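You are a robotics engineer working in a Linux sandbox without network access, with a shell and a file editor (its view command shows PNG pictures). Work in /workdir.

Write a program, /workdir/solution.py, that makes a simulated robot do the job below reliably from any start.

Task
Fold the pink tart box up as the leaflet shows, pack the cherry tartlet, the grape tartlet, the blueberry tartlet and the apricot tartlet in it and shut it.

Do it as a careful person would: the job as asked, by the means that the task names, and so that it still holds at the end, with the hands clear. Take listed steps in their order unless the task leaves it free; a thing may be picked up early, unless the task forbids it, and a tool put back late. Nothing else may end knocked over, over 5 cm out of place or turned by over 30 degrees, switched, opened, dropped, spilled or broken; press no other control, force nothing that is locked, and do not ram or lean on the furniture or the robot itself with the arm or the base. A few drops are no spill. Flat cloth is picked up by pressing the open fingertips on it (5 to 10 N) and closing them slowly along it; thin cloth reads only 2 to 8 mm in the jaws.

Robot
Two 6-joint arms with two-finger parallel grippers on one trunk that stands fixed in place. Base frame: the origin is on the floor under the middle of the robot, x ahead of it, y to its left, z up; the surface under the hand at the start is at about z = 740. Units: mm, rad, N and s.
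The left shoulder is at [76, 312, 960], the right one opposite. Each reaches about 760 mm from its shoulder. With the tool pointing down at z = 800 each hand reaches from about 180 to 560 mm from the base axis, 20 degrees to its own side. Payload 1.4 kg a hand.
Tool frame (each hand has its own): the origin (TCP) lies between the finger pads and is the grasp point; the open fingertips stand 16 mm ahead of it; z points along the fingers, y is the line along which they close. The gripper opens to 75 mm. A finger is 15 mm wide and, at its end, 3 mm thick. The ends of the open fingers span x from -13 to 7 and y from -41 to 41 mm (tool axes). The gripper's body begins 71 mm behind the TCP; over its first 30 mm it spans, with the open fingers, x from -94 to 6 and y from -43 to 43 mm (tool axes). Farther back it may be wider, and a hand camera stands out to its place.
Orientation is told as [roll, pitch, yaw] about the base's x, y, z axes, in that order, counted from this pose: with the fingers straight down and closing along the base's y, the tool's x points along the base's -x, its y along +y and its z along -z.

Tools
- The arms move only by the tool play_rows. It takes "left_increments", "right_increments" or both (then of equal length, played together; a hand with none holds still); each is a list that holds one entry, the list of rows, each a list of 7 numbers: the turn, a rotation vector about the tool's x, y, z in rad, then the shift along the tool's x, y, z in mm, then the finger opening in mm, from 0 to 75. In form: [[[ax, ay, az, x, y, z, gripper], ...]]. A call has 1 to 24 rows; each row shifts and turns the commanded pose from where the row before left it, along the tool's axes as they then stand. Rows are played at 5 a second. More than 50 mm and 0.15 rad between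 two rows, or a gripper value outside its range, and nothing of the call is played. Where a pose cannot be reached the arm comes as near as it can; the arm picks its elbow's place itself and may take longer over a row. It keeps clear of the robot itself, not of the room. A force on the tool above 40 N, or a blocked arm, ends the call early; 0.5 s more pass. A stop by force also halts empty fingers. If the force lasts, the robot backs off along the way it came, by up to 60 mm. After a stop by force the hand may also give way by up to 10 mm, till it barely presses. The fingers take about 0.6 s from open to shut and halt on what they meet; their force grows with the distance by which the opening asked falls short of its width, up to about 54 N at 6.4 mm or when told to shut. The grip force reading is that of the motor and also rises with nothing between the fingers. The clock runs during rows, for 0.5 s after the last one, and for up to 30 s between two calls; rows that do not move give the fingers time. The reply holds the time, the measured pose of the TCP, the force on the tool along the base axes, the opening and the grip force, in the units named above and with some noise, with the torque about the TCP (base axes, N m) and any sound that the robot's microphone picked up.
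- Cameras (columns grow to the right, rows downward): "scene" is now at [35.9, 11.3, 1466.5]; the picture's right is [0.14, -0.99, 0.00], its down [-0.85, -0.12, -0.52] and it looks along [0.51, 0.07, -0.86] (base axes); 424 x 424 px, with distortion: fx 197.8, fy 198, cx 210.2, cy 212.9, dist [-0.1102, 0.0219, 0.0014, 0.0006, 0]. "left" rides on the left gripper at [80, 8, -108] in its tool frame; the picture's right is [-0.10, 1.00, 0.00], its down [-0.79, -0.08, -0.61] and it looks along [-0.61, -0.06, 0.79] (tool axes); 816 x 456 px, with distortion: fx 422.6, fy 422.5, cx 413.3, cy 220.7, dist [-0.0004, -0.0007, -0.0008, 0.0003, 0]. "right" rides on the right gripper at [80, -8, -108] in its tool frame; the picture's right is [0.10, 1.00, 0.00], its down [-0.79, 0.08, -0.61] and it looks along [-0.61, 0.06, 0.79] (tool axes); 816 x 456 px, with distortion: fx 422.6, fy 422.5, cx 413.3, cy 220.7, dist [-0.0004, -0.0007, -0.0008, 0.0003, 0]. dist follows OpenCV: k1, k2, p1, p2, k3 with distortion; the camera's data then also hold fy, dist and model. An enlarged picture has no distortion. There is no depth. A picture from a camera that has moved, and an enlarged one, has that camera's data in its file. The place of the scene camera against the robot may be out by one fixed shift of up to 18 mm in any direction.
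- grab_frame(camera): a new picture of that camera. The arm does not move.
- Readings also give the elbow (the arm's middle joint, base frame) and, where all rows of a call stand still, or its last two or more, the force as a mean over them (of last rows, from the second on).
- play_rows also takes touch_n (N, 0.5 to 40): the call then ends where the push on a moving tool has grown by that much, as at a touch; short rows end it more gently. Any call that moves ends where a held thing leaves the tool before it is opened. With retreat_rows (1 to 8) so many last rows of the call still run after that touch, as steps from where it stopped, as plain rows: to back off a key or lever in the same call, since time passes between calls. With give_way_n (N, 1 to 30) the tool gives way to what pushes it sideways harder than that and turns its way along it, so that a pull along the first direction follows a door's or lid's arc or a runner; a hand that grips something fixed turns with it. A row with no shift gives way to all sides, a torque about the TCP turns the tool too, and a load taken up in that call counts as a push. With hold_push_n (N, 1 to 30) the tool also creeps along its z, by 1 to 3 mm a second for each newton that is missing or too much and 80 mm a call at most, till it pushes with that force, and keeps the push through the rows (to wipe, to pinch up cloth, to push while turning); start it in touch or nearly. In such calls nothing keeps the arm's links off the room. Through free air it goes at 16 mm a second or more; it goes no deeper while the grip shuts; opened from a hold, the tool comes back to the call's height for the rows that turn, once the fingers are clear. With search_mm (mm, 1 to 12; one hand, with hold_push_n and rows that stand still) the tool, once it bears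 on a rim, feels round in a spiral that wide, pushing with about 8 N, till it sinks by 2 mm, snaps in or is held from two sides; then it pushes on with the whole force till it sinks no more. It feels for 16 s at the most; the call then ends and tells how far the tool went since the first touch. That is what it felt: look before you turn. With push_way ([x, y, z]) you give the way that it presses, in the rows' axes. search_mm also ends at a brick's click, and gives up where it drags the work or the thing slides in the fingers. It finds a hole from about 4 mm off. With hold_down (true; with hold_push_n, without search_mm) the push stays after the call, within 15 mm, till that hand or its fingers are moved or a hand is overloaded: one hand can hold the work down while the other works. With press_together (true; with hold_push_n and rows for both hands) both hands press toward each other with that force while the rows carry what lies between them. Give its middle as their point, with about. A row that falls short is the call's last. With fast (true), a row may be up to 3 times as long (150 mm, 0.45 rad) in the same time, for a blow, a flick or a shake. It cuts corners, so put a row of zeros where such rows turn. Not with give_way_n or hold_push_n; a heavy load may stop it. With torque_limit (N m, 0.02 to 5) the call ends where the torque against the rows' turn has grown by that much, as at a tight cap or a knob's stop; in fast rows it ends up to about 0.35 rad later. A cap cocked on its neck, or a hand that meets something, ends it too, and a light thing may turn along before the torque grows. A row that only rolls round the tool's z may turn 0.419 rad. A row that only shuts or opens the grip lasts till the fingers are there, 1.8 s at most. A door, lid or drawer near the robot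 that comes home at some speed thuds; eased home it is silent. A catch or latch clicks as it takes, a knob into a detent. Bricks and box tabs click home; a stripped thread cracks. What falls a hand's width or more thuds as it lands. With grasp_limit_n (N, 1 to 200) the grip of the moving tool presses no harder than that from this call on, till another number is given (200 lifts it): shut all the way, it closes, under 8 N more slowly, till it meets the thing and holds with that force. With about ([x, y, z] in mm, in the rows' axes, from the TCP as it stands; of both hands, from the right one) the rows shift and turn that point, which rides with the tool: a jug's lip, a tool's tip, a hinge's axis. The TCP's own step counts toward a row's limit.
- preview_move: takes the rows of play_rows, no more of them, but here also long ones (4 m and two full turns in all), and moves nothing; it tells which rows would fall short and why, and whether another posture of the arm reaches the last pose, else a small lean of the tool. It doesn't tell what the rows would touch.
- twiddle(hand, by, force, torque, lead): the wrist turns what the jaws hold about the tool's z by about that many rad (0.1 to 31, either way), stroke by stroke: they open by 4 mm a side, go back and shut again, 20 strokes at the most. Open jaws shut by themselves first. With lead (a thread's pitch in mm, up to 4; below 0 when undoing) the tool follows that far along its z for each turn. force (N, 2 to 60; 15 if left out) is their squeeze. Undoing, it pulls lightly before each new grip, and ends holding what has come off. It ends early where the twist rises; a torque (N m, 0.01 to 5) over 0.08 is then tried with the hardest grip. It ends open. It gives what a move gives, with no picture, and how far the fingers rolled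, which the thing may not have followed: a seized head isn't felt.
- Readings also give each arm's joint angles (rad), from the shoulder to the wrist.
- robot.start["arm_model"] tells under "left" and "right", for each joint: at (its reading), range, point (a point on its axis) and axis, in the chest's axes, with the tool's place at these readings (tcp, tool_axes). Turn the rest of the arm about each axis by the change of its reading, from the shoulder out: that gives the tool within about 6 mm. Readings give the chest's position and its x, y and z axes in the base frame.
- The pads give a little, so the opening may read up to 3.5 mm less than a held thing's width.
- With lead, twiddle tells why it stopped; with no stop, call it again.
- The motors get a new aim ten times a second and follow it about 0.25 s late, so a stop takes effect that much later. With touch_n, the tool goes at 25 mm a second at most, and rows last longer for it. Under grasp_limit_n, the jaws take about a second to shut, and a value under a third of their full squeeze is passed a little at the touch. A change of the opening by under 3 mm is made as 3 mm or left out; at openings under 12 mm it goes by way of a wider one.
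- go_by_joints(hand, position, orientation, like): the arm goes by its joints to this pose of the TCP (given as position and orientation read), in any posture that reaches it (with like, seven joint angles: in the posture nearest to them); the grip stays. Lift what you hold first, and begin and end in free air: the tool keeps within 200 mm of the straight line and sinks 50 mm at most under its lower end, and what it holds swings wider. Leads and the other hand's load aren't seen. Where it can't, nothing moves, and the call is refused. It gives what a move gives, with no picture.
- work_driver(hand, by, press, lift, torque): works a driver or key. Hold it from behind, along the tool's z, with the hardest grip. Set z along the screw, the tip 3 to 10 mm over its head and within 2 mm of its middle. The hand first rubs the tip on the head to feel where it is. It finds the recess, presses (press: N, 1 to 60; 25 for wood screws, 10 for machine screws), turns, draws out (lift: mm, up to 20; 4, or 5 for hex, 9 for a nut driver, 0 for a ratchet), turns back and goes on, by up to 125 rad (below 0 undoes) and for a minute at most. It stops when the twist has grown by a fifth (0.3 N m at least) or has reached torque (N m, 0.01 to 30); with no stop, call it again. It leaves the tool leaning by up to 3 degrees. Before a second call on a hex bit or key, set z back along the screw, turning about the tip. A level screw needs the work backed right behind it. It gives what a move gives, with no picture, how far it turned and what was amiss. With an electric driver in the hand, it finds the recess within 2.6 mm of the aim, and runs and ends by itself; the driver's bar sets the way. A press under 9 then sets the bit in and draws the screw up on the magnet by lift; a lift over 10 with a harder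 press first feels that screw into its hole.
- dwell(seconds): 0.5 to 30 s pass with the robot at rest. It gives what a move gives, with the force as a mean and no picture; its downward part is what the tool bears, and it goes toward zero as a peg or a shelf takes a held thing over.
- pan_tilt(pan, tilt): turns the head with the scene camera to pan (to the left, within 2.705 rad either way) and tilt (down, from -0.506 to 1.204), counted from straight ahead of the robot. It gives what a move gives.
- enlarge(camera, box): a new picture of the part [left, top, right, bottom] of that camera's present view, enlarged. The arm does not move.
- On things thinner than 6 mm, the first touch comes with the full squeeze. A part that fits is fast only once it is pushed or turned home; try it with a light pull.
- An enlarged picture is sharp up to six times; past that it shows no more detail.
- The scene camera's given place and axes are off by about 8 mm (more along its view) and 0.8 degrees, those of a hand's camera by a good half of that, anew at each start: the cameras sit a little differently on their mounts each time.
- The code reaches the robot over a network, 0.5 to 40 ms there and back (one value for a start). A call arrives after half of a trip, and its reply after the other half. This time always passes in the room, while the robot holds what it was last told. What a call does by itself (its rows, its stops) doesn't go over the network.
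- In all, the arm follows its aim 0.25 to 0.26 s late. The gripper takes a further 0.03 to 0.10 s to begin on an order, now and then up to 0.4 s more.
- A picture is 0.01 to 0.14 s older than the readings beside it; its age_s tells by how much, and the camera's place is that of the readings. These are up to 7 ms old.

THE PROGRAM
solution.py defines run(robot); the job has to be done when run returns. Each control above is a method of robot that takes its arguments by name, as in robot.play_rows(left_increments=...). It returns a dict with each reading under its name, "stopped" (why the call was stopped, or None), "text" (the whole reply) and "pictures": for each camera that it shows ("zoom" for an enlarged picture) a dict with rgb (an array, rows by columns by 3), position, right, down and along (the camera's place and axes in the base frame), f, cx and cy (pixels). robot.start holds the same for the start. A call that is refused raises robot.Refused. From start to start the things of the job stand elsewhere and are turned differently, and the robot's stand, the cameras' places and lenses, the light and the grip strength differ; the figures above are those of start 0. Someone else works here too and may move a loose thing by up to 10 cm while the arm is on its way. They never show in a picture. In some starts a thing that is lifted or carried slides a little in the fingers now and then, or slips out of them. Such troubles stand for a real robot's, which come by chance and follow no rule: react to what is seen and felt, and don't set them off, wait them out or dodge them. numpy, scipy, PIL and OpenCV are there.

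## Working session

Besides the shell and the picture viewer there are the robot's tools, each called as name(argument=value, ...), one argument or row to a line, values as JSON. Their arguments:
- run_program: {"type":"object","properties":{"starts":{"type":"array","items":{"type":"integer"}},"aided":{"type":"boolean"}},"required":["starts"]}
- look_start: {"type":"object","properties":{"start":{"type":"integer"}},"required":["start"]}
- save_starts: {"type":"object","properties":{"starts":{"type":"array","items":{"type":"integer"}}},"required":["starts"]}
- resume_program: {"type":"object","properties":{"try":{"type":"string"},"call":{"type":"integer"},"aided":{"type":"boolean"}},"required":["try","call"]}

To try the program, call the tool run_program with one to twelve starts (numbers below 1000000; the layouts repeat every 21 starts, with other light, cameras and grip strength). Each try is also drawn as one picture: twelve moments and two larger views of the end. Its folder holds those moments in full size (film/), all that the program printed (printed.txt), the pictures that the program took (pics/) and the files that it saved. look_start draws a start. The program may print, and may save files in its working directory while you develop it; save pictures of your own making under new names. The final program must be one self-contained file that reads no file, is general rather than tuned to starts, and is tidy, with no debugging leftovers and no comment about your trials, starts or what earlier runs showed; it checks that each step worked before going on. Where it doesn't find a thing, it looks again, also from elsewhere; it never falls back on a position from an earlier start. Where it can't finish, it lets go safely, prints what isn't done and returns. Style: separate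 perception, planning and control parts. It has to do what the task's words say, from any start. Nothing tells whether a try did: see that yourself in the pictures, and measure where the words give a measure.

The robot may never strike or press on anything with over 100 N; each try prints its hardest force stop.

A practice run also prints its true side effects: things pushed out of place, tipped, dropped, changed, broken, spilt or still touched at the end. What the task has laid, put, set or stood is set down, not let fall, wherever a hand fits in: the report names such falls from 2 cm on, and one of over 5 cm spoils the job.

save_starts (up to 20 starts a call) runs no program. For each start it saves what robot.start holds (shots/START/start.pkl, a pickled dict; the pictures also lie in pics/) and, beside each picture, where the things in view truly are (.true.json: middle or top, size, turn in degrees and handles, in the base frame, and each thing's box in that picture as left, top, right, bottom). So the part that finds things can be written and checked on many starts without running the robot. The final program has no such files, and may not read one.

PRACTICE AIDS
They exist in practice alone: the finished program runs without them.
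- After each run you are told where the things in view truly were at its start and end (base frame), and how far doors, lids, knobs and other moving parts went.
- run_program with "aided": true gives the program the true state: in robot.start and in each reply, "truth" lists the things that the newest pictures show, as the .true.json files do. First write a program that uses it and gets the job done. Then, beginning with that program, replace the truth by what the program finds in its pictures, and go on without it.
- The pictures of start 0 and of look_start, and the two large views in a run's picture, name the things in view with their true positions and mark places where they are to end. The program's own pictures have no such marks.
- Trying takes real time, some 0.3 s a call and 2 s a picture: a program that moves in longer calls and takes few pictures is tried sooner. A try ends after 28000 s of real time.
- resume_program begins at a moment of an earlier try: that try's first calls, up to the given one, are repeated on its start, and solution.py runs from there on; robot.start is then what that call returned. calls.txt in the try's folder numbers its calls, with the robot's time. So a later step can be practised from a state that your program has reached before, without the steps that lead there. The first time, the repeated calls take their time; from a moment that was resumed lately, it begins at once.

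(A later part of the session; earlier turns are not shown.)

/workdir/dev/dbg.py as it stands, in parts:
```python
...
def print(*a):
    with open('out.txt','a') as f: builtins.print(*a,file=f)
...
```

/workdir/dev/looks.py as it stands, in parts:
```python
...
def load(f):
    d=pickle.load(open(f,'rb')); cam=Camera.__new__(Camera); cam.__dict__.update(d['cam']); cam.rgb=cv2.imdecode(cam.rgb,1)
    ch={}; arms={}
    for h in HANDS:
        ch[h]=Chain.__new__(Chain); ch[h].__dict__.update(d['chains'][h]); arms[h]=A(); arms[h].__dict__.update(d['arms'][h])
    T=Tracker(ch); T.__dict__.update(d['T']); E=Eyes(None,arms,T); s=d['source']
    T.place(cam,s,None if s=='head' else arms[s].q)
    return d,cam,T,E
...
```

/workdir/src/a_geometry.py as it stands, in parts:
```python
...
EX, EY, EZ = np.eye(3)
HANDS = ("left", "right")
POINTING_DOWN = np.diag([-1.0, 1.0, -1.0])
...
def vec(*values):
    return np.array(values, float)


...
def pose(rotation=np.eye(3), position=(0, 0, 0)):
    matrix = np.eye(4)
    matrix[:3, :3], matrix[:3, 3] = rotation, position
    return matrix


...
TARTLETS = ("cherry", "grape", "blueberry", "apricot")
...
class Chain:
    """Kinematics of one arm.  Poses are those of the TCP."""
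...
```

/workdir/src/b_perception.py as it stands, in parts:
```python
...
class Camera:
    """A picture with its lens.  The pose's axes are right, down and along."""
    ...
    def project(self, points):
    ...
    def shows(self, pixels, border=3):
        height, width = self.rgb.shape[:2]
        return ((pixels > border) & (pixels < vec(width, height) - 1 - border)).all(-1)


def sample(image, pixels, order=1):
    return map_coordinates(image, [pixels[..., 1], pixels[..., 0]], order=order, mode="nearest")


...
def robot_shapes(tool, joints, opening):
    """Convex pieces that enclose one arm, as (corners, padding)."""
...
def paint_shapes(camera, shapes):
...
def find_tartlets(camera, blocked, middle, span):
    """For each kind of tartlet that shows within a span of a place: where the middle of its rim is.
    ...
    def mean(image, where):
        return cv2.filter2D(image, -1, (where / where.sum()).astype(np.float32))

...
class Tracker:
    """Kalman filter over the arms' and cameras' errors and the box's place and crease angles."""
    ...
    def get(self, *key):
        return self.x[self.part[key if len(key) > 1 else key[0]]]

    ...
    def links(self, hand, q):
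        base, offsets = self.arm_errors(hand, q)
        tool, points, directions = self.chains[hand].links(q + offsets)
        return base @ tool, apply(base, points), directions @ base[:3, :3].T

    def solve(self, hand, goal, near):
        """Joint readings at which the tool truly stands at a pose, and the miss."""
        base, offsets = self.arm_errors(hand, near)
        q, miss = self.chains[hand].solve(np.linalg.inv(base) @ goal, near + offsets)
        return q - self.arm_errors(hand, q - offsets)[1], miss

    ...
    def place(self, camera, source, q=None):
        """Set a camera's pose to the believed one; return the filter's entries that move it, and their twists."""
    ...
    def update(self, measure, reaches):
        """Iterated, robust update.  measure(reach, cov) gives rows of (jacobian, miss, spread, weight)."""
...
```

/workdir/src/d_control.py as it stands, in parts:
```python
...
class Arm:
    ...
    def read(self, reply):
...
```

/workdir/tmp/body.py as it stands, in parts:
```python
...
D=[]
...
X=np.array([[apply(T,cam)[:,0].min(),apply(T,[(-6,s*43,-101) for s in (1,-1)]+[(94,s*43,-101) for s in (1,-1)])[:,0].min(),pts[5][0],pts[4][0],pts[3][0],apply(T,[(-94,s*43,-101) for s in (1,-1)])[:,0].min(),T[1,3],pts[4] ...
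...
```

```bash
cd /workdir && sed -i '/^import matplotlib/,/^plt.tight/d' tmp/body.py && cat >> tmp/body.py <<'E'
for lo in range(20,220,15):
    m=(X[:,0]>=lo)&(X[:,0]<lo+15)
    print(lo,m.sum(),Y[m].sum(),'by y:',[(int(Y[m&(X[:,6]>a)&(X[:,6]<=a+110)].sum()),int((m&(X[:,6]>a)&(X[:,6]<=a+110)).sum())) for a in (10,120,230,340)])
print('blocked with camera x>150')
for d,x in zip(D,X):
    if d[2] and x[0]>150: print(np.array(d[4]),d[3],x.round(0),d[5])
E
python3 tmp/body.py | head -70
```

```text
[[  60.    300.    919.2 ]
 [  73.68  314.61  960.1 ]
 [  -4.01  231.17 1198.16]
 [ 125.85  370.75 1032.91]
 [ 173.77  422.27  987.15]
 [ 160.93  410.22  937.22]]
20 9 9 by y: [(2, 2), (5, 5), (1, 1), (1, 1)]
35 29 28 by y: [(7, 7), (8, 8), (6, 6), (7, 8)]
50 50 41 by y: [(4, 5), (9, 12), (8, 9), (20, 24)]
65 50 40 by y: [(8, 10), (12, 14), (11, 11), (9, 15)]
80 63 46 by y: [(5, 10), (13, 15), (16, 18), (11, 19)]
95 67 36 by y: [(6, 10), (14, 23), (9, 16), (7, 18)]
110 73 29 by y: [(6, 17), (9, 16), (6, 18), (8, 22)]
125 78 42 by y: [(7, 16), (16, 21), (8, 18), (11, 23)]
140 88 28 by y: [(3, 21), (8, 20), (12, 29), (5, 18)]
155 85 8 by y: [(4, 18), (1, 14), (3, 26), (0, 26)]
170 90 15 by y: [(6, 23), (4, 18), (5, 37), (0, 12)]
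185 84 13 by y: [(3, 18), (6, 25), (3, 20), (1, 21)]
200 77 9 by y: [(3, 19), (2, 16), (3, 21), (1, 21)]
215 58 6 by y: [(2, 14), (3, 17), (1, 14), (0, 13)]
blocked with camera x>150
[225.17 161.48   0.02  -1.42  30.  ] 4.0 [195. 168. 231. 258. 230. 196. 164. 971. 926.] [ 0.8   0.16  2.42  0.54  1.56 -0.62]
[200.75 124.5    0.19  -1.58  30.  ] 35.0 [186. 158. 201. 224. 194. 157. 128. 980. 884.] [ 0.92  0.07  2.51  0.41  1.45 -0.65]
[221.02 296.66   0.47  -1.69   0.  ] 12.0 [218. 183. 224. 264. 237. 174. 300. 933. 829.] [-0.21  0.08  2.71  0.51  1.13 -1.94]
[197.93 102.26   0.4   -1.98  30.  ] 37.0 [222. 173. 203. 234. 200. 141. 106. 979. 866.] [ 0.86  0.06  2.54  0.36  1.22 -1.09]
[175.01  44.92   0.01  -1.71   0.  ] 102.0 [169. 132. 170. 184. 169. 120.  48. 940. 867.] [ 1.21  0.47  2.15  0.51  1.57 -0.49]
[217.46 290.72   0.26  -2.     0.  ] 33.0 [239. 188. 215. 258. 226. 153. 294. 940. 849.] [ 0.04  0.    2.76  0.47  1.33 -1.97]
[212.22  84.31   0.28  -1.47   0.  ] 29.0 [183. 157. 213. 234. 201. 176.  88. 953. 864.] [ 0.94  0.25  2.47  0.18  1.43 -0.51]
[210.54 186.92   0.02  -1.38  60.  ] 7.0 [ 176.  150.  218.  246.  217.  185.  190. 1001.  956.] [ 0.76 -0.03  2.47  0.68  1.56 -0.62]
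[217.69 249.33   0.02  -2.09   0.  ] 50.0 [237. 180. 198. 233. 199. 136. 252. 940. 867.] [ 0.54  0.01  2.79  0.35  1.55 -1.55]
[179.22 294.55   0.24  -1.81  30.  ] 49.0 [185. 143. 177. 219. 183. 123. 298. 972. 880.] [ 0.04 -0.36  2.85  0.7   1.33 -1.78]
[192.52  96.25   0.53  -1.69  60.  ] 31.0 [ 190.  156.  196.  223.  181.  147.  100. 1011.  883.] [ 0.84 -0.14  2.62  0.3   1.18 -0.78]
[173.49 185.42   0.28  -1.59  60.  ] 46.0 [ 161.  131.  173.  202.  163.  129.  189. 1012.  907.] [ 0.76 -0.36  2.72  0.6   1.37 -0.82]
[172.81  49.85   0.57  -1.88   0.  ] 81.0 [191. 148. 184. 210. 175. 125.  53. 950. 819.] [ 0.99  0.21  2.62 -0.07  1.14 -0.81]
[178.15  78.71   0.47  -1.78  30.  ] 58.0 [185. 146. 183. 208. 173. 129.  82. 983. 859.] [ 0.96  0.02  2.61  0.17  1.23 -0.76]
[212.41  33.86   0.41  -1.62   0.  ] 31.0 [202. 171. 213. 234. 200. 168.  37. 955. 835.] [ 0.99  0.32  2.4   0.08  1.34 -0.58]
[189.57 277.18   0.32  -1.55  30.  ] 38.0 [171. 144. 189. 229. 187. 148. 281. 975. 888.] [ 0.07 -0.33  2.84  0.6   1.25 -1.48]
[184.14 251.68   0.31  -1.69  30.  ] 43.0 [180. 145. 184. 224. 182. 135. 255. 976. 874.] [ 0.28 -0.33  2.84  0.58  1.26 -1.4 ]
[235.94  39.94   0.54  -1.29   0.  ] 6.0 [179. 157. 227. 243. 200. 201.  43. 956. 826.] [ 0.92  0.28  2.53 -0.18  1.38 -0.33]
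[176.64 204.7    0.07  -1.7   60.  ] 46.0 [ 171.  135.  173.  199.  171.  123.  208. 1004.  923.] [ 0.83 -0.25  2.65  0.7   1.52 -0.86]
[224.82  32.36   0.47  -1.23  30.  ] 23.0 [161. 140. 217. 231. 194. 196.  36. 987. 867.] [ 0.99  0.19  2.43  0.06  1.46 -0.22]
[194.83 270.35   0.23  -1.36  60.  ] 24.0 [ 153.  128.  197.  233.  188.  167.  274. 1008.  931.] [ 0.23 -0.42  2.74  0.72  1.37 -1.12]
[209.48 270.83   0.22  -1.68   0.  ] 29.0 [204. 169. 208. 248. 207. 159. 274. 945. 852.] [ 0.22 -0.06  2.82  0.36  1.35 -1.46]
[210.63 209.4    0.12  -1.88  30.  ] 27.0 [219. 173. 203. 236. 202. 146. 212. 975. 890.] [ 0.65 -0.08  2.67  0.52  1.46 -1.23]
[210.76  84.77   0.38  -1.4   30.  ] 33.0 [171. 146. 209. 229. 191. 176.  88. 986. 880.] [ 0.92  0.08  2.54  0.19  1.4  -0.45]
[225.68 182.27   0.55  -1.54   0.  ] 6.0 [206. 179. 225. 260. 208. 183. 186. 945. 824.] [ 0.37  0.03  2.81  0.07  1.07 -1.11]
[215.3  270.39   0.52  -1.48  30.  ] 19.0 [186. 160. 212. 250. 212. 175. 274. 967. 860.] [-0.12 -0.17  2.77  0.56  1.06 -1.59]
[176.   299.89   0.16  -1.56   0.  ] 56.0 [160. 132. 176. 215. 175. 134. 303. 945. 879.] [ 0.12 -0.22  2.95  0.4   1.41 -1.44]
[208.25 324.25   0.34  -1.59  30.  ] 21.0 [195. 166. 208. 246. 216. 164. 328. 969. 871.] [-0.28 -0.15  2.73  0.67  1.24 -1.88]
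[176.35 179.36   0.57  -1.82  30.  ] 49.0 [187. 148. 186. 225. 181. 130. 183. 970. 848.] [ 0.47 -0.24  2.84  0.4   1.01 -1.31]
[198.28  65.82   0.28  -1.85   0.  ] 63.0 [208. 164. 198. 220. 193. 141.  69. 952. 847.] [ 1.02  0.29  2.42  0.25  1.37 -0.81]
[241.81 275.62   0.09  -1.87   0.  ] 10.0 [249. 203. 233. 272. 235. 177. 279. 942. 862.] [ 0.27  0.06  2.71  0.37  1.48 -1.6 ]
[248.77 321.53   0.6    1.11   0.  ] 4.0 [150. 148. 230. 260. 209. 218. 318. 940. 817.] [0.2  0.02 2.84 0.11 2.15 1.25]
[307.21 361.93   0.56   0.38   0.  ] 10.0 [151. 164. 274. 290. 219. 312. 361. 956. 823.] [-0.21  0.1   2.8  -0.31  1.66  0.15]
[214.5  312.53   0.17  -1.27  30.  ] 15.0 [163. 140. 220. 257. 214. 195. 316. 976. 908.] [-0.01 -0.19  2.75  0.53  1.41 -1.28]
[187.7  290.46   0.12  -1.85  60.  ] 31.0 [ 194.  149.  181.  220.  182.  125.  294. 1003.  920.] [ 0.24 -0.46  2.76  0.84  1.45 -1.61]
[218.5   87.89   0.32  -1.58  30.  ] 17.0 [204. 176. 219. 242. 207. 175.  91. 984. 873.] [ 0.9   0.13  2.45  0.31  1.37 -0.66]
[193.66 316.89   0.47  -1.51  60.  ] 24.0 [170. 143. 192. 227. 203. 153. 320. 993. 897.] [-0.41 -0.28  2.69  0.91  1.13 -1.96]
[191.27 244.53   0.19  -2.02   0.  ] 61.0 [212. 160. 185. 223. 188. 123. 248. 944. 854.] [ 0.45 -0.1   2.85  0.38  1.38 -1.56]
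[217.94 228.13   0.05  -2.16  60.  ] 4.0 [ 243.  184.  199.  233.  200.  135.  231. 1002.  924.] [ 0.61 -0.22  2.63  0.73  1.52 -1.54]
[224.06 226.28   0.14  -1.06   0.  ] 4.0 [151. 132. 235. 268. 225. 224. 229. 948. 882.] [ 0.48  0.08  2.69  0.26  1.5  -0.58]
[219.52  38.44   0.04  -2.    30.  ] 44.0 [234. 181. 205. 223. 205. 145.  41. 972. 895.] [ 1.11  0.41  2.07  0.63  1.54 -0.89]
[174.21  83.12   0.38  -1.81  30.  ] 65.0 [182. 141. 177. 200. 169. 122.  87. 983. 867.] [ 1.01  0.04  2.57  0.26  1.3  -0.76]
[219.86 234.75   0.02  -1.65  30.  ] 14.0 [210. 177. 217. 250. 216. 170. 238. 970. 897.] [ 0.58 -0.04  2.64  0.53  1.56 -1.06]
[205.4  127.74   0.44  -1.46  60.  ] 19.0 [ 173.  147.  203.  228.  183.  167.  131. 1014.  901.] [ 0.77 -0.2   2.64  0.35  1.3  -0.63]
[200.95 137.49   0.2   -2.07  30.  ] 40.0 [226. 172. 194. 223. 194. 130. 140. 977. 884.] [ 0.89  0.04  2.54  0.48  1.39 -1.18]
[227.56 177.38   0.18  -1.41  30.  ] 6.0 [193. 167. 230. 260. 222. 196. 181. 979. 907.] [ 0.67  0.02  2.57  0.42  1.45 -0.74]
[187.49 194.42   0.01  -1.37  60.  ] 32.0 [ 151.  125.  195.  222.  195.  164.  197. 1000.  957.] [ 0.82 -0.1   2.55  0.69  1.56 -0.55]
[219.83 290.71   0.28  -1.42  30.  ] 12.0 [184. 159. 220. 258. 215. 186. 294. 976. 894.] [ 0.01 -0.19  2.75  0.54  1.3  -1.4 ]
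[181.2  281.95   0.54  -1.59   0.  ] 53.0 [169. 139. 182. 220. 194. 138. 286. 930. 822.] [-0.26 -0.06  2.88  0.48  1.06 -1.9 ]Exception ignored on flushing sys.stdout:
BrokenPipeError: [Errno 32] Broken pipe
```

```bash
cd /workdir && sed -i '/^for lo in range(20/,$d' tmp/body.py && cat > tmp/body2.py <<'E'
exec(open('tmp/body.py').read())
from scipy.optimize import least_squares
# clearance model: boxes on the tool against a box of the body
def corners(x0,x1,y0,y1,z0,z1,n=4): return np.array([(x,y,z) for x in (x0,x1) for y in (y0,y1) for z in np.linspace(z0,z1,n)])
Ts=np.array([d[0] for d in D]); S=np.array([d[3] for d in D]); W=np.array([d[1] for d in D])
def clear(p):
    P=np.vstack([corners(p[3],p[4],-p[5],p[5],-71,p[6],6),corners(60,p[7],8-p[8],8+p[8],p[9],p[10],3)])
    Q=np.einsum('nij,kj->nki',Ts[:,:3,:3],P)+Ts[:,None,:3,3]
    a=Q[...,0]-p[0]; b=np.maximum(p[1]-Q[...,2],Q[...,2]-p[2])
    d=np.where((a>0)&(b>0),np.hypot(a,b),np.maximum(a,b)).min(1)
    return d-p[11]
def res(p):
    c=clear(p); return np.r_[np.where(Y,np.where(S<15,(c+S*0.8)*0.5,np.maximum(c+5,0)),np.minimum(c,0)),(p-p0)*0.02]
best=None
for k in range(12):
    p0=np.array([130,860,920,-94,10,50,-140,102,22,-95,-125,25.]); r=least_squares(res,p0+np.random.randn(12)*12*(k>0),loss='soft_l1',f_scale=2)
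    c=clear(r.x); e=((c<0)!=Y).sum()
    if best is None or r.cost<best[0]: best=r.cost,e,r.x
print(best); c=clear(best[2]); print('wrong',np.sort(c[Y])[-12:].round(),np.sort(c[~Y])[:12].round())
m=[(d[4]) for d in D if not d[2] and d[4][0]<235]
for d in sorted(m,key=lambda d:d[3]): print(np.array(d),end=' ')
E
python3 tmp/body2.py 2>&1 | cut -c1-3500
```

```text
[[  60.    300.    919.2 ]
 [  73.68  314.61  960.1 ]
 [  -4.01  231.17 1198.16]
 [ 125.85  370.75 1032.91]
 [ 173.77  422.27  987.15]
 [ 160.93  410.22  937.22]]
(np.float64(459.76663611884516), np.int64(61), array([ 174.33,  908.61,  893.07,  -92.08,  -19.97,   39.84, -141.5 ,   36.11,    0.  , -173.07, -147.06,   16.96]))
wrong [-0.  0.  0.  1.  1.  1.  2.  3.  3.  7.  9. 26.] [-9. -8. -8. -8. -8. -7. -7. -7. -7. -6. -6. -6.]
[233.65 180.05   0.27  -2.06  30.  ] [231.88 215.27   0.17  -2.04  60.  ] [223.98 150.14   0.34  -2.    60.  ] [225.18 231.33   0.23  -1.87  60.  ] [225.11 124.32   0.5   -1.72  60.  ] [232.53 267.79   0.6   -1.63  60.  ] [232.6  302.08   0.06  -1.51  60.  ] [231.1  227.55   0.33  -1.34  60.  ] [222.17 405.07   0.24  -1.33  60.  ] [234.63 143.93   0.38  -1.28  60.  ] [226.68 351.67   0.07  -1.12  60.  ] [224.43 134.34   0.02  -1.01   0.  ] [222.71 235.25   0.53  -0.99  60.  ] [232.98 448.41   0.08  -0.97  60.  ] [235.   278.71   0.13  -0.95  60.  ] [223.1  288.62   0.08  -0.92   0.  ] [225.99 139.08   0.06  -0.85  30.  ] [220.63  83.67   0.46  -0.81  60.  ] [214.56  56.76   0.    -0.8   30.  ] [229.84 180.59   0.44  -0.75  60.  ] [232.71 418.96   0.47  -0.72   0.  ] [221.16 440.15   0.52  -0.7   60.  ] [227.59  71.3    0.19  -0.69  60.  ] [229.   170.55   0.55  -0.66  60.  ] [221.7  134.78   0.04  -0.65  30.  ] [234.   369.59   0.37  -0.64  60.  ] [231.03 229.13   0.49  -0.64  60.  ] [228.11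  37.5    0.18  -0.64   0.  ] [205.08 322.66   0.09  -0.63  60.  ] [232.75  22.69   0.15  -0.61  30.  ] [234.93  95.39   0.1   -0.61  60.  ] [229.25 336.87   0.34  -0.59  30.  ] [216.72 102.32   0.39  -0.59  60.  ] [232.86 108.96   0.17  -0.59  60.  ] [223.21  40.23   0.19  -0.57  30.  ] [222.15 399.62   0.32  -0.51  60.  ] [232.9   99.15   0.41  -0.5   30.  ] [226.06 288.22   0.07  -0.5   60.  ] [212.33 431.64   0.54  -0.49  60.  ] [225.87 426.62   0.17  -0.47  30.  ] [215.39  61.46   0.33  -0.47  60.  ] [229.19 428.47   0.07  -0.46  60.  ] [232.33 409.84   0.46  -0.43  30.  ] [231.2  433.32   0.18  -0.4   30.  ] [225.4  206.46   0.21  -0.38  30.  ] [232.34 200.17   0.19  -0.36  60.  ] [216.72 405.09   0.34  -0.34  60.  ] [223.58  84.55   0.22  -0.3   60.  ] [214.04 348.88   0.08  -0.29  30.  ] [190.35  24.3    0.1   -0.26  60.  ] [220.9  443.76   0.08  -0.26   0.  ] [232.38 307.37   0.12  -0.26  30.  ] [210.09 444.18   0.47  -0.2   60.  ] [207.98 445.83   0.4   -0.19  60.  ] [214.87  51.87   0.12  -0.17   0.  ] [224.22 251.31   0.12  -0.14  30.  ] [230.54 157.32   0.53  -0.13  60.  ] [205.84 448.44   0.27  -0.08   0.  ] [233.1   58.14   0.52  -0.05  60.  ] [193.57  56.97   0.33  -0.04  60.  ] [203.39 426.88   0.35   0.01  30.  ] [230.81 411.52   0.08   0.02  30.  ] [233.98 444.86   0.22   0.05   0.  ] [178.39 409.75   0.19   0.09  60.  ] [193.58 440.35   0.32   0.18  60.  ] [194.06 222.36   0.05   0.2   60.  ] [231.62  74.64   0.36   0.2   60.  ] [202.4  447.01   0.18   0.2   30.  ] [233.93 207.29   0.24   0.21  30.  ] [220.15 441.83   0.03   0.24  60.  ] [191.98 123.03   0.23   0.27  60.  ] [225.   364.77   0.15   0.33   0.  ] [232.33 344.76   0.02   0.34  30.  ] [219.35 144.11   0.55   0.34  60.  ] [202.15 399.45   0.06   0.38  60.  ] [233.81 363.71   0.09   0.38  30.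  ] [205.26 181.1    0.07   0.39   0.  ] [210.13 207.08   0.54   0.44  60.  ] [217.58 199.98   0.18   0.47   0.  ] [202.94 252.2    0.36   0.48  60.  ] [183.82 415.33   0.04   0.48   0.  ] [197.77 428.98   0.24   0.49  30.  ] [193.66 432.93   0.01   0.53   0.  ] [205.04 217.65   0.02   0.57  30.  ] [231.37 381.63   0.43   0.63  60.  ] [215.18 315.42   0.27   0.63  60.  ] [219.29 177.39   0.24   0.68  30.  ] [215.64 328.79   0.1    0.7   60.  ] [221.16 447.1    0.35   0.7   30.  ] [227.48  75.92   0.2    0.71  60.  ] [210.18 439.8    0.42   0.81  60.  ] [210.15 312.28   0.01   0.83  60.  ] [229.75 431.1    0.02   0.97   0.  ] [213.6  402.37   0.2    0.98  60.  ] [232.71  83.41   0.18 
```

```bash
cd /workdir && cat > tmp/body3.py <<'E'
exec(open('tmp/body.py').read())
Ts=np.array([d[0] for d in D]); S=np.array([d[3] for d in D])
import itertools
out=[]
for w,x0,x1,z1,cx,cz in itertools.product((70,76,82,88),(-94,-80,-65),(-20,0,20),(-110,-140,-170),(95,102,110),(-125,-145)):
    P=np.array([(x,y,z) for x in (x0,x1) for y in (-w,w) for z in (-95,z1)]+[(x,y,z) for x in (60,cx) for y in (-15,31) for z in (-95,cz)])
    m=(np.einsum('nij,kj->nki',Ts[:,:3,:3],P)+Ts[:,None,:3,3])[...,0].min(1)
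    lim=m[Y].max(); out.append((int((m[~Y]>lim).sum()),round(lim),w,x0,x1,z1,cx,cz))
for o in sorted(out)[::-1][:8]: print(o)
w,x0,x1,z1,cx,cz=82,-80,0,-140,102,-125
P=np.array([(x,y,z) for x in (x0,x1) for y in (-w,w) for z in (-95,z1)]+[(x,y,z) for x in (60,cx) for y in (-15,31) for z in (-95,cz)])
m=(np.einsum('nij,kj->nki',Ts[:,:3,:3],P)+Ts[:,None,:3,3])[...,0].min(1)
for i in np.argsort(-np.where(Y,m+S,0))[:14]: print(np.array(D[i][4]),S[i],m[i].round())
print((~Y).sum(),np.sort(m[Y])[-10:].round())
E
python3 tmp/body3.py 2>&1 | tail -24
```

```text
 [ 160.93  410.22  937.22]]
(575, 145, 82, -94, 0, -110, 102, -145)
(572, 139, 88, -94, 0, -140, 110, -145)
(571, 146, 82, -80, 0, -110, 102, -145)
(571, 145, 82, -94, 0, -140, 102, -145)
(570, 151, 76, -94, 0, -110, 95, -145)
(569, 151, 76, -80, 0, -110, 95, -145)
(568, 145, 82, -94, 0, -170, 102, -145)
(568, 139, 88, -94, 0, -170, 110, -145)
[268.86  63.89   0.51   0.2    0.  ] 101.0 112.0
[239.15 108.32   0.59   0.2    0.  ] 132.0 78.0
[278.48 118.87   0.55   0.04   0.  ] 78.0 122.0
[239.45 109.59   0.55   0.55   0.  ] 108.0 90.0
[255.71 138.99   0.56   0.44   0.  ] 90.0 101.0
[265.61  43.47   0.58  -0.58   0.  ] 65.0 126.0
[213.22  55.31   0.59   0.13  30.  ] 137.0 53.0
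[262.25  32.2    0.54  -0.07  30.  ] 82.0 106.0
[246.76 177.65   0.56   0.1    0.  ] 98.0 88.0
[270.63  96.55   0.43   0.12   0.  ] 66.0 120.0
[175.01  44.92   0.01  -1.71   0.  ] 102.0 83.0
[187.38 116.64   0.58  -0.85   0.  ] 108.0 72.0
[270.33 394.77   0.56   0.09   0.  ] 67.0 112.0
[173.18  37.78   0.31  -1.43   0.  ] 93.0 86.0
770 [143. 144. 144. 145. 146. 146. 146. 149. 151. 154.]
```

```bash
cd /workdir && cat > dev/headtarts.py <<'E'
import pickle,glob,numpy as np,sys
src=''.join(open(f).read() for f in sorted(glob.glob('/workdir/src/[a-z]_*.py'))); exec(src)
ims=[]
for f in sorted(glob.glob('runs/079_*/zooms.pkl')):
    Z,truth=pickle.load(open(f,'rb')); print(f.split('/')[1],Z[0][2]['rgb'].shape)
    for c,r,d,mask in Z:
        cam=Camera.__new__(Camera); cam.__dict__.update(d)
        F=find_tartlets(cam,mask,vec(*c),r)
        inside=[k[0] for k in TARTLETS if np.abs(vec(*truth[k+' tartlet']['centre'][:2])-c).max()<r-30]
        print('  ',c,r,''.join(inside).ljust(4),*(f"{k[0]}{(p-truth[k+' tartlet']['centre']-9*EZ).round().astype(int)}" for k,p in F.items()))
    ims.append(cv2.resize(Z[0][2]['rgb'],(424,424))[...,::-1])
cv2.imwrite('tmp/a.png',np.vstack([np.hstack(ims[:4]),np.hstack(ims[4:])]))
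E
python3 dev/headtarts.py
```

```text
079_start11 (424, 424, 3)
   (430, 240) 300 cgba a[-7  9 10] g[-7 10  7] c[-9 10  9] b[-9 10 16]
   (330, 170) 170 cgba a[-6 11  7] c[-7 12  4] b[-7 11  8] g[-5 13  2]
   (530, 170) 170     
   (330, 350) 170 cg   a[-6 11  7] c[-7 12  3] g[-5 13  1]
   (530, 350) 170     
079_start12 (424, 424, 3)
   (430, 240) 300 cgba a[  6 -15   6] g[  6 -15   4] c[  4 -14   7] b[  5 -14   8]
   (330, 170) 170      c[-407  167    0]
   (530, 170) 170 cgba a[  6 -14   6] c[  5 -14   4] g[  6 -15   4] b[  6 -13   6]
   (330, 350) 170     
   (530, 350) 170 ga   a[  6 -14   6] g[  5 -15   5]
079_start14 (424, 424, 3)
   (430, 240) 300 cgba c[-16  -5   9] a[-16  -8  20] g[-18 -10  19] b[-18  -6  20]
   (330, 170) 170 cgba g[-17 -10  16] a[-15  -8  18] c[-17  -6  12] b[-16  -6  14]
   (530, 170) 170      c[-15  -6   9]
   (330, 350) 170      g[-17 -10  18] c[-13  -3   2]
   (530, 350) 170      c[-13  -3   2]
079_start19 (424, 424, 3)
   (430, 240) 300 cgba a[-4 -8 13] g[-5 -8 17] c[-4 -8 20] b[ -3 -10  17]
   (330, 170) 170 cgba a[-1 -6  7] g[-4 -7 13] c[-1 -6 12] b[-1 -8 11]
   (530, 170) 170 a    a[-6 -5 -2] g[-3 -7 11]
   (330, 350) 170      b[-1 -7 11]
   (530, 350) 170     
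079_start25 (424, 424, 3)
   (430, 240) 300 cgba c[-6  0  6] g[-9 -4 14] a[-12  -7  25] b[-8 -1 13]
   (330, 170) 170 cgba c[-9 -3 11] g[-10  -5  14] b[-9 -2 15] a[-11  -6  19]
   (530, 170) 170 c    c[-9 -3 11] b[-6 -1  8]
   (330, 350) 170 g    g[-10  -5  14]
   (530, 350) 170      c[-5  0  3]
079_start30 (424, 424, 3)
   (430, 240) 300 cgba c[-8 -9  7] a[-11 -13   9] g[-11 -12   9] b[-7 -9  5]
   (330, 170) 170 cb   c[-11 -12  11] a[ -8 -11   3] g[ -9 -11   5] b[ -8 -11   5]
   (530, 170) 170 cg   c[-10 -12  10] g[-10 -12   7] a[ -8 -11   4]
   (330, 350) 170 ba   a[ -8 -11   4] g[ -9 -10   4] b[ -7 -10   4] c[-164  335    1]
   (530, 350) 170 ga   a[ -8 -11   4] g[-10 -12   7] c[-5 -8  0]
079_start4 (424, 424, 3)
   (430, 240) 300 cgba a[ -9 -11  26] g[-3 -9 12] c[-4 -9 11] b[-5 -7 14]
   (330, 170) 170 cgba c[ -6 -10  13] g[ -5 -11  14] b[-7 -8 15]
   (530, 170) 170 c    c[ -6 -10  12] b[-4 -8 10]
   (330, 350) 170 g    g[ -5 -11  15]
   (530, 350) 170      c[-1 -7  3]
079_start7 (424, 424, 3)
   (430, 240) 300 cgba c[-15   8  10] a[-14   6   7] b[-15   6  15] g[-15   7   9]
   (330, 170) 170 cgba c[-13   9   6] a[-12   9   2] g[-13   9   6] b[-12   8   6]
   (530, 170) 170      c[-13   9   5] g[-13   9   5]
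   (330, 350) 170 ga   a[-12   9   2] g[-13   9   5] c[-11  11   2] b[-12   7   8]
   (530, 350) 170      c[-11  11   2] g[-13   9   5]
```

View /workdir/tmp/a.png

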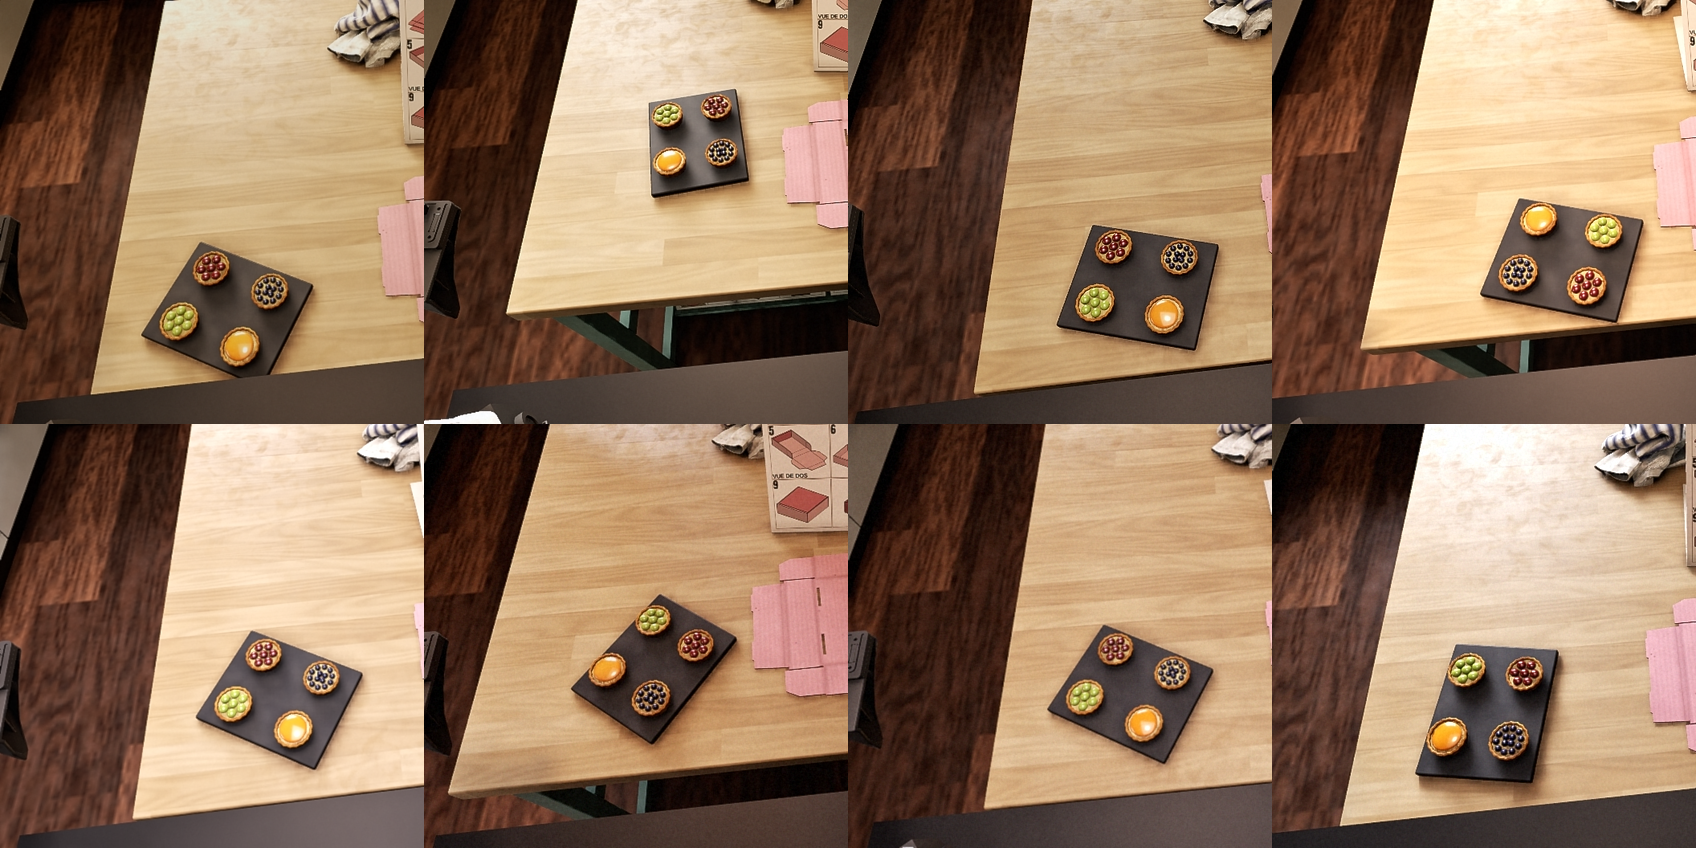

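```bash
cd /workdir && cat tmp/ed.py; sed -n '/^def find_drops/,/^def /p' src/b_perception.py; sed -n '/^class Camera/,/^def sample/p' src/b_perception.py | head -60
```

```text
def sub(path,a,b,n=1):
    s=open(path).read(); assert s.count(a)>=1,(path,a); assert n==0 or s.count(a)==n,(path,a,s.count(a)); open(path,'w').write(s.replace(a,b))
def cut(path,a,b,new):
    """replace from the start of a up to the start of b"""
    s=open(path).read(); assert s.count(a)==1,(a,s.count(a)); i=s.index(a); j=s.index(b,i+len(a)) if b else len(s); open(path,'w').write(s[:i]+new+s[j:])
A='src/a_geometry.py'; B='src/b_perception.py'; C='src/c_planning.py'; D='src/d_control.py'; E='src/e_job.py'; P='dev/e.py'; G='dev/dbg.py'
def find_drops(image, pixels, normals, reach, blocked=None):
    """Along each normal, within its reach: where the image falls most steeply, and by how much."""
    steps = np.arange(-np.ceil(reach.max()) - 1.5, np.ceil(reach.max()) + 1.6, 0.5)
    lines = pixels[:, None] + normals[:, None] * steps[:, None]
    beside = 1.5 * normals[:, None, ::-1] * [1, -1]
    profile = (sample(image, lines - beside) + sample(image, lines) + sample(image, lines + beside)) / 3
    drops, steps = profile[:, :-4] - profile[:, 4:], steps[2:-2]
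    if blocked is not None:
        drops = drops * (1 - sample(blocked, lines[:, 2:-2], 0))
    before, peaks, after, steps = drops[:, :-2], drops[:, 1:-1], drops[:, 2:], steps[1:-1]
    peaks = peaks * (peaks >= np.maximum(before, after)) * (np.abs(steps) <= reach[:, None])
    best = np.arange(len(peaks)), (peaks * (1 - 0.5 * (steps / (reach[:, None] + 0.5)) ** 2)).argmax(1)
    shift = 0.5 * (before[best] - after[best]) / np.minimum(before[best] - 2 * peaks[best] + after[best], -1e-6)
    return steps[best[1]] + 0.5 * np.clip(shift, -1, 1), peaks[best]


def points_along(a, b, spacing, inset=1.5):
class Camera:
    """A picture with its lens.  The pose's axes are right, down and along."""

    def __init__(self, picture):
        self.rgb = np.asarray(picture["rgb"])
        self.focal = vec(picture["f"], picture.get("fy") or picture["f"])
        self.centre = vec(picture["cx"], picture["cy"])
        dist = picture.get("dist")
        self.dist = np.zeros(5) if dist is None else vec(*dist)
        self.given = pose(axes(picture["along"], picture["right"]), picture["position"])
        self.pose = self.given

    def project(self, points):
        local = (points - self.pose[:3, 3]) @ self.pose[:3, :3]
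        depth = np.maximum(local[..., 2], 1.0)
        x, y = local[..., 0] / depth, local[..., 1] / depth
        k1, k2, p1, p2, k3 = self.dist
        r2 = np.minimum(x * x + y * y, 4.0)
        gain = 1 + r2 * (k1 + r2 * (k2 + r2 * k3))
        bent = np.stack([x * gain + 2 * p1 * x * y + p2 * (r2 + 2 * x * x),
                         y * gain + p1 * (r2 + 2 * y * y) + 2 * p2 * x * y], -1)
        return bent * self.focal + self.centre

    def slopes(self, points):
        """Pixels per mm of each point's motion along x, y and z."""
        at = self.project(points)
        return np.stack([self.project(points + 0.1 * axis) - at for axis in np.eye(3)], -1) / 0.1

    def shows(self, pixels, border=3):
        height, width = self.rgb.shape[:2]
        return ((pixels > border) & (pixels < vec(width, height) - 1 - border)).all(-1)


def sample(image, pixels, order=1):
```

```bash
cd /workdir && cat > dev/handtarts.py <<'E'
import pickle,glob,numpy as np,sys,json,os,re
from PIL import Image
src=''.join(open(f).read() for f in sorted(glob.glob('/workdir/src/[a-z]_*.py'))); exec(src)
if not os.path.exists('tmp/handtarts.pkl'):
    S=[]
    for run in sorted(glob.glob('runs/07[5-8]_*')):
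        if not os.path.exists(run+'/out.txt'): continue
        o=open(run+'/out.txt').read(); m=re.search(r'== CP (\d+) t=\d+ raise the back wall',o)
        if not m or not os.path.exists(run+'/log.pkl'): continue
        s=pickle.load(open(f'{run}/cp{m.group(1)}.pkl','rb')); L=pickle.load(open(run+'/log.pkl','rb'))
        if L and len(L)<s['n']: continue
        chains={h:Chain.__new__(Chain) for h in HANDS}
        for h in HANDS: chains[h].__dict__.update(s['chains'][h])
        T=Tracker(chains); T.__dict__.update(s['T'])
        pics=sorted(glob.glob(run+'/pics/*_left.png'),key=lambda f:int(f.split('/')[-1].split('_')[0]))[1:]
        grabs=[n for n,(c,k,r) in enumerate(L,1) if c=='grab_frame' and k['camera']=='left']
        if len(pics)!=len(grabs): print('skip',run,len(pics),len(grabs)); continue
        seen=set(); truth=dict(s['truth'])
        for n,f in zip(grabs,pics):
            if f'tarts#{n}' not in o: continue
            r=next(L[i][2] for i in range(n-1,0,-1) if 'left_position' in L[i][2])
            q=chains['left'].solve(pose(Rotation.from_euler('xyz',r['left_orientation']).as_matrix()@POINTING_DOWN,r['left_position']),vec(*r['left_joint angles'])[Chain.USED])[0]
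            for i in range(s['n'],n): truth.update({t['name']:t for t in L[i][2].get('truth') or []})
            key=tuple((q*15).round())+tuple(round(truth[k+' tartlet']['centre'][1]/20) for k in TARTLETS)
            if key in seen: continue
            seen.add(key)
            cam=Camera(dict(json.load(open(f[:-4]+'.json')),rgb=np.array(Image.open(f).convert('RGB')))); T.place(cam,'left',q)
            own=robot_shapes(*T.links('left',q)[:2],r['left_opening']); mask=paint_shapes(cam,own[:1]+own[-2:])
            S.append((f,dict(cam.__dict__),mask,{k:vec(*truth[k+' tartlet']['centre'])+9*EZ for k in TARTLETS}))
    pickle.dump(S,open('tmp/handtarts.pkl','wb'))
S=pickle.load(open('tmp/handtarts.pkl','rb')); err={k:[] for k in TARTLETS}; missed=0
for f,d,mask,truth in S:
    cam=Camera.__new__(Camera); cam.__dict__.update(d)
    F=find_tartlets(cam,mask,vec(420,100),400)
    for k,p in truth.items():
        px=cam.project(p+26*np.array([[1,0,0],[-1,0,0],[0,1,0],[0,-1,0]])); vis=(cam.shows(px)&(sample(mask,px,0)==0)).all()
        if k in F:
            e=F[k]-p
            if np.abs(e).max()>14 and '-v' in sys.argv or np.abs(e).max()>30: print(f,k,e.round(),p)
            if np.abs(e).max()<30: err[k].append((*e,np.linalg.norm(p-cam.pose[:3,3]),p[2]))
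        elif vis and p[1]>20: missed+=1; print('missed',f,k)
for k,e in err.items():
    e=np.array(e)
    for nm,m in (('near',(e[:,3]<215)&(e[:,4]>768)),('far',(e[:,3]>=215)&(e[:,4]>768)),('box',e[:,4]<768)): print(k,nm,m.sum(),'z mean %.1f sd %.1f min %.0f max %.0f'%(e[m,2].mean(),e[m,2].std(),e[m,2].min(),e[m,2].max()),'xy rms %.1f'%np.sqrt((e[m,:2]**2).sum(1).mean()))
print(len(S),'pictures, missed',missed)
E
python3 dev/handtarts.py -v
```

```text
runs/077_start2/pics/573_left.png apricot [250. 219.   3.] [323. 204. 771.]
runs/077_start2/pics/601_left.png apricot [  4.  -8. -16.] [323. 204. 771.]
runs/077_start2/pics/605_left.png apricot [  7. -17. -19.] [323. 204. 771.]
runs/077_start2/pics/685_left.png cherry [77. 17. 11.] [401. -91. 762.]
runs/077_start2/pics/685_left.png apricot [ 10. -18.  -7.] [ 410. -161.  762.]
runs/077_start6/pics/672_left.png cherry [  43. -112.   15.] [413. -93. 762.]
runs/077_start6/pics/697_left.png cherry [  66. -121.   12.] [413. -93. 762.]
runs/078_start24/pics/560_left.png blueberry [-16.  -5.   7.] [405. 224. 771.]
runs/078_start24/pics/560_left.png apricot [ -8.  -1. -15.] [329. 183. 771.]
runs/078_start24/pics/588_left.png cherry [ 67. 548.  12.] [418. -91. 762.]
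runs/078_start24/pics/610_left.png cherry [-14.  -4.   8.] [418. -91. 762.]
runs/078_start24/pics/662_left.png cherry [62. 17.  9.] [418. -91. 762.]
runs/078_start25/pics/567_left.png apricot [  0.   1. -28.] [284. 145. 771.]
runs/078_start25/pics/598_left.png apricot [  9.  -6. -21.] [284. 145. 771.]
runs/078_start25/pics/602_left.png apricot [  7.  -8. -17.] [284. 145. 771.]
runs/078_start25/pics/659_left.png apricot [  0.   1. -27.] [284. 145. 771.]
runs/078_start25/pics/760_left.png apricot [  0.   1. -28.] [284. 145. 771.]
runs/078_start30/pics/600_left.png cherry [-16.   2.   7.] [421. 183. 771.]
runs/078_start30/pics/600_left.png grape [-17.   0.   6.] [473. 251. 771.]
runs/078_start30/pics/600_left.png blueberry [-15.   1.   9.] [342. 244. 771.]
runs/078_start30/pics/687_left.png blueberry [-14.  15.  10.] [ 351. -149.  762.]
runs/078_start39/pics/606_left.png apricot [ 19.  -1. -14.] [498. 236. 771.]
runs/078_start39/pics/610_left.png apricot [ 17.  -4. -11.] [498. 236. 771.]
runs/078_start39/pics/653_left.png cherry [79. 29. 10.] [407. -87. 762.]
runs/078_start40/pics/544_left.png apricot [-15.  11.   5.] [403. 177. 771.]
runs/078_start40/pics/546_left.png apricot [ 14.   6. -10.] [403. 177. 771.]
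cherry near 14 z mean 1.3 sd 1.6 min -2 max 4 xy rms 5.4
cherry far 7 z mean 6.4 sd 1.9 min 4 max 11 xy rms 12.0
cherry box 25 z mean 3.2 sd 2.1 min 0 max 8 xy rms 9.1
grape near 19 z mean 2.5 sd 1.0 min 1 max 5 xy rms 6.4
grape far 13 z mean 5.9 sd 3.8 min 0 max 13 xy rms 10.3
grape box 14 z mean 2.3 sd 2.4 min -2 max 5 xy rms 8.8
blueberry near 18 z mean 0.4 sd 1.8 min -3 max 4 xy rms 5.6
blueberry far 24 z mean 4.0 sd 3.4 min -1 max 12 xy rms 8.4
blueberry box 11 z mean 3.3 sd 3.1 min -1 max 10 xy rms 9.5
apricot near 18 z mean -4.8 sd 7.1 min -19 max 3 xy rms 10.8
apricot far 21 z mean -3.6 sd 12.4 min -28 max 12 xy rms 9.0
apricot box 5 z mean 0.1 sd 5.0 min -7 max 6 xy rms 12.2
112 pictures, missed 0
```

```bash
cd /workdir && cat > tmp/fp.py <<'E'
import pickle,glob,numpy as np,sys
src=''.join(open(f).read() for f in sorted(glob.glob('/workdir/src/[a-z]_*.py'))); exec(src)
S=pickle.load(open('tmp/handtarts.pkl','rb')); ims=[]
for w in sys.argv[1:]:
  for f,d,mask,truth in S:
    if w in f:
        cam=Camera.__new__(Camera); cam.__dict__.update(d); im=np.ascontiguousarray(cam.rgb[...,::-1])
        F=find_tartlets(cam,mask,vec(420,100),400); a=np.linspace(0,6.28,40)
        for k,p in F.items():
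            px=cam.project(p-4*EZ+26.3*np.c_[np.cos(a),np.sin(a),0*a])
            for u in px: cv2.circle(im,tuple(u.round().astype(int)),1,(255,255,0),-1)
            cv2.putText(im,k[0],tuple(cam.project(p).astype(int)),0,0.7,(255,0,0),2)
        cv2.putText(im,w,(3,14),0,0.5,(0,255,255),1); ims.append(cv2.resize(im,None,fx=.75,fy=.75,interpolation=cv2.INTER_AREA))
while len(ims)%3: ims.append(ims[0]*0)
cv2.imwrite('tmp/a.png',np.vstack([np.hstack(ims[i:i+3]) for i in range(0,len(ims),3)]))
E
python3 tmp/fp.py start2/pics/573 start2/pics/605 start2/pics/685 start6/pics/672 start24/pics/588 start24/pics/662 start39/pics/653 start39/pics/610 start25/pics/598
```

```text
(no output)
```

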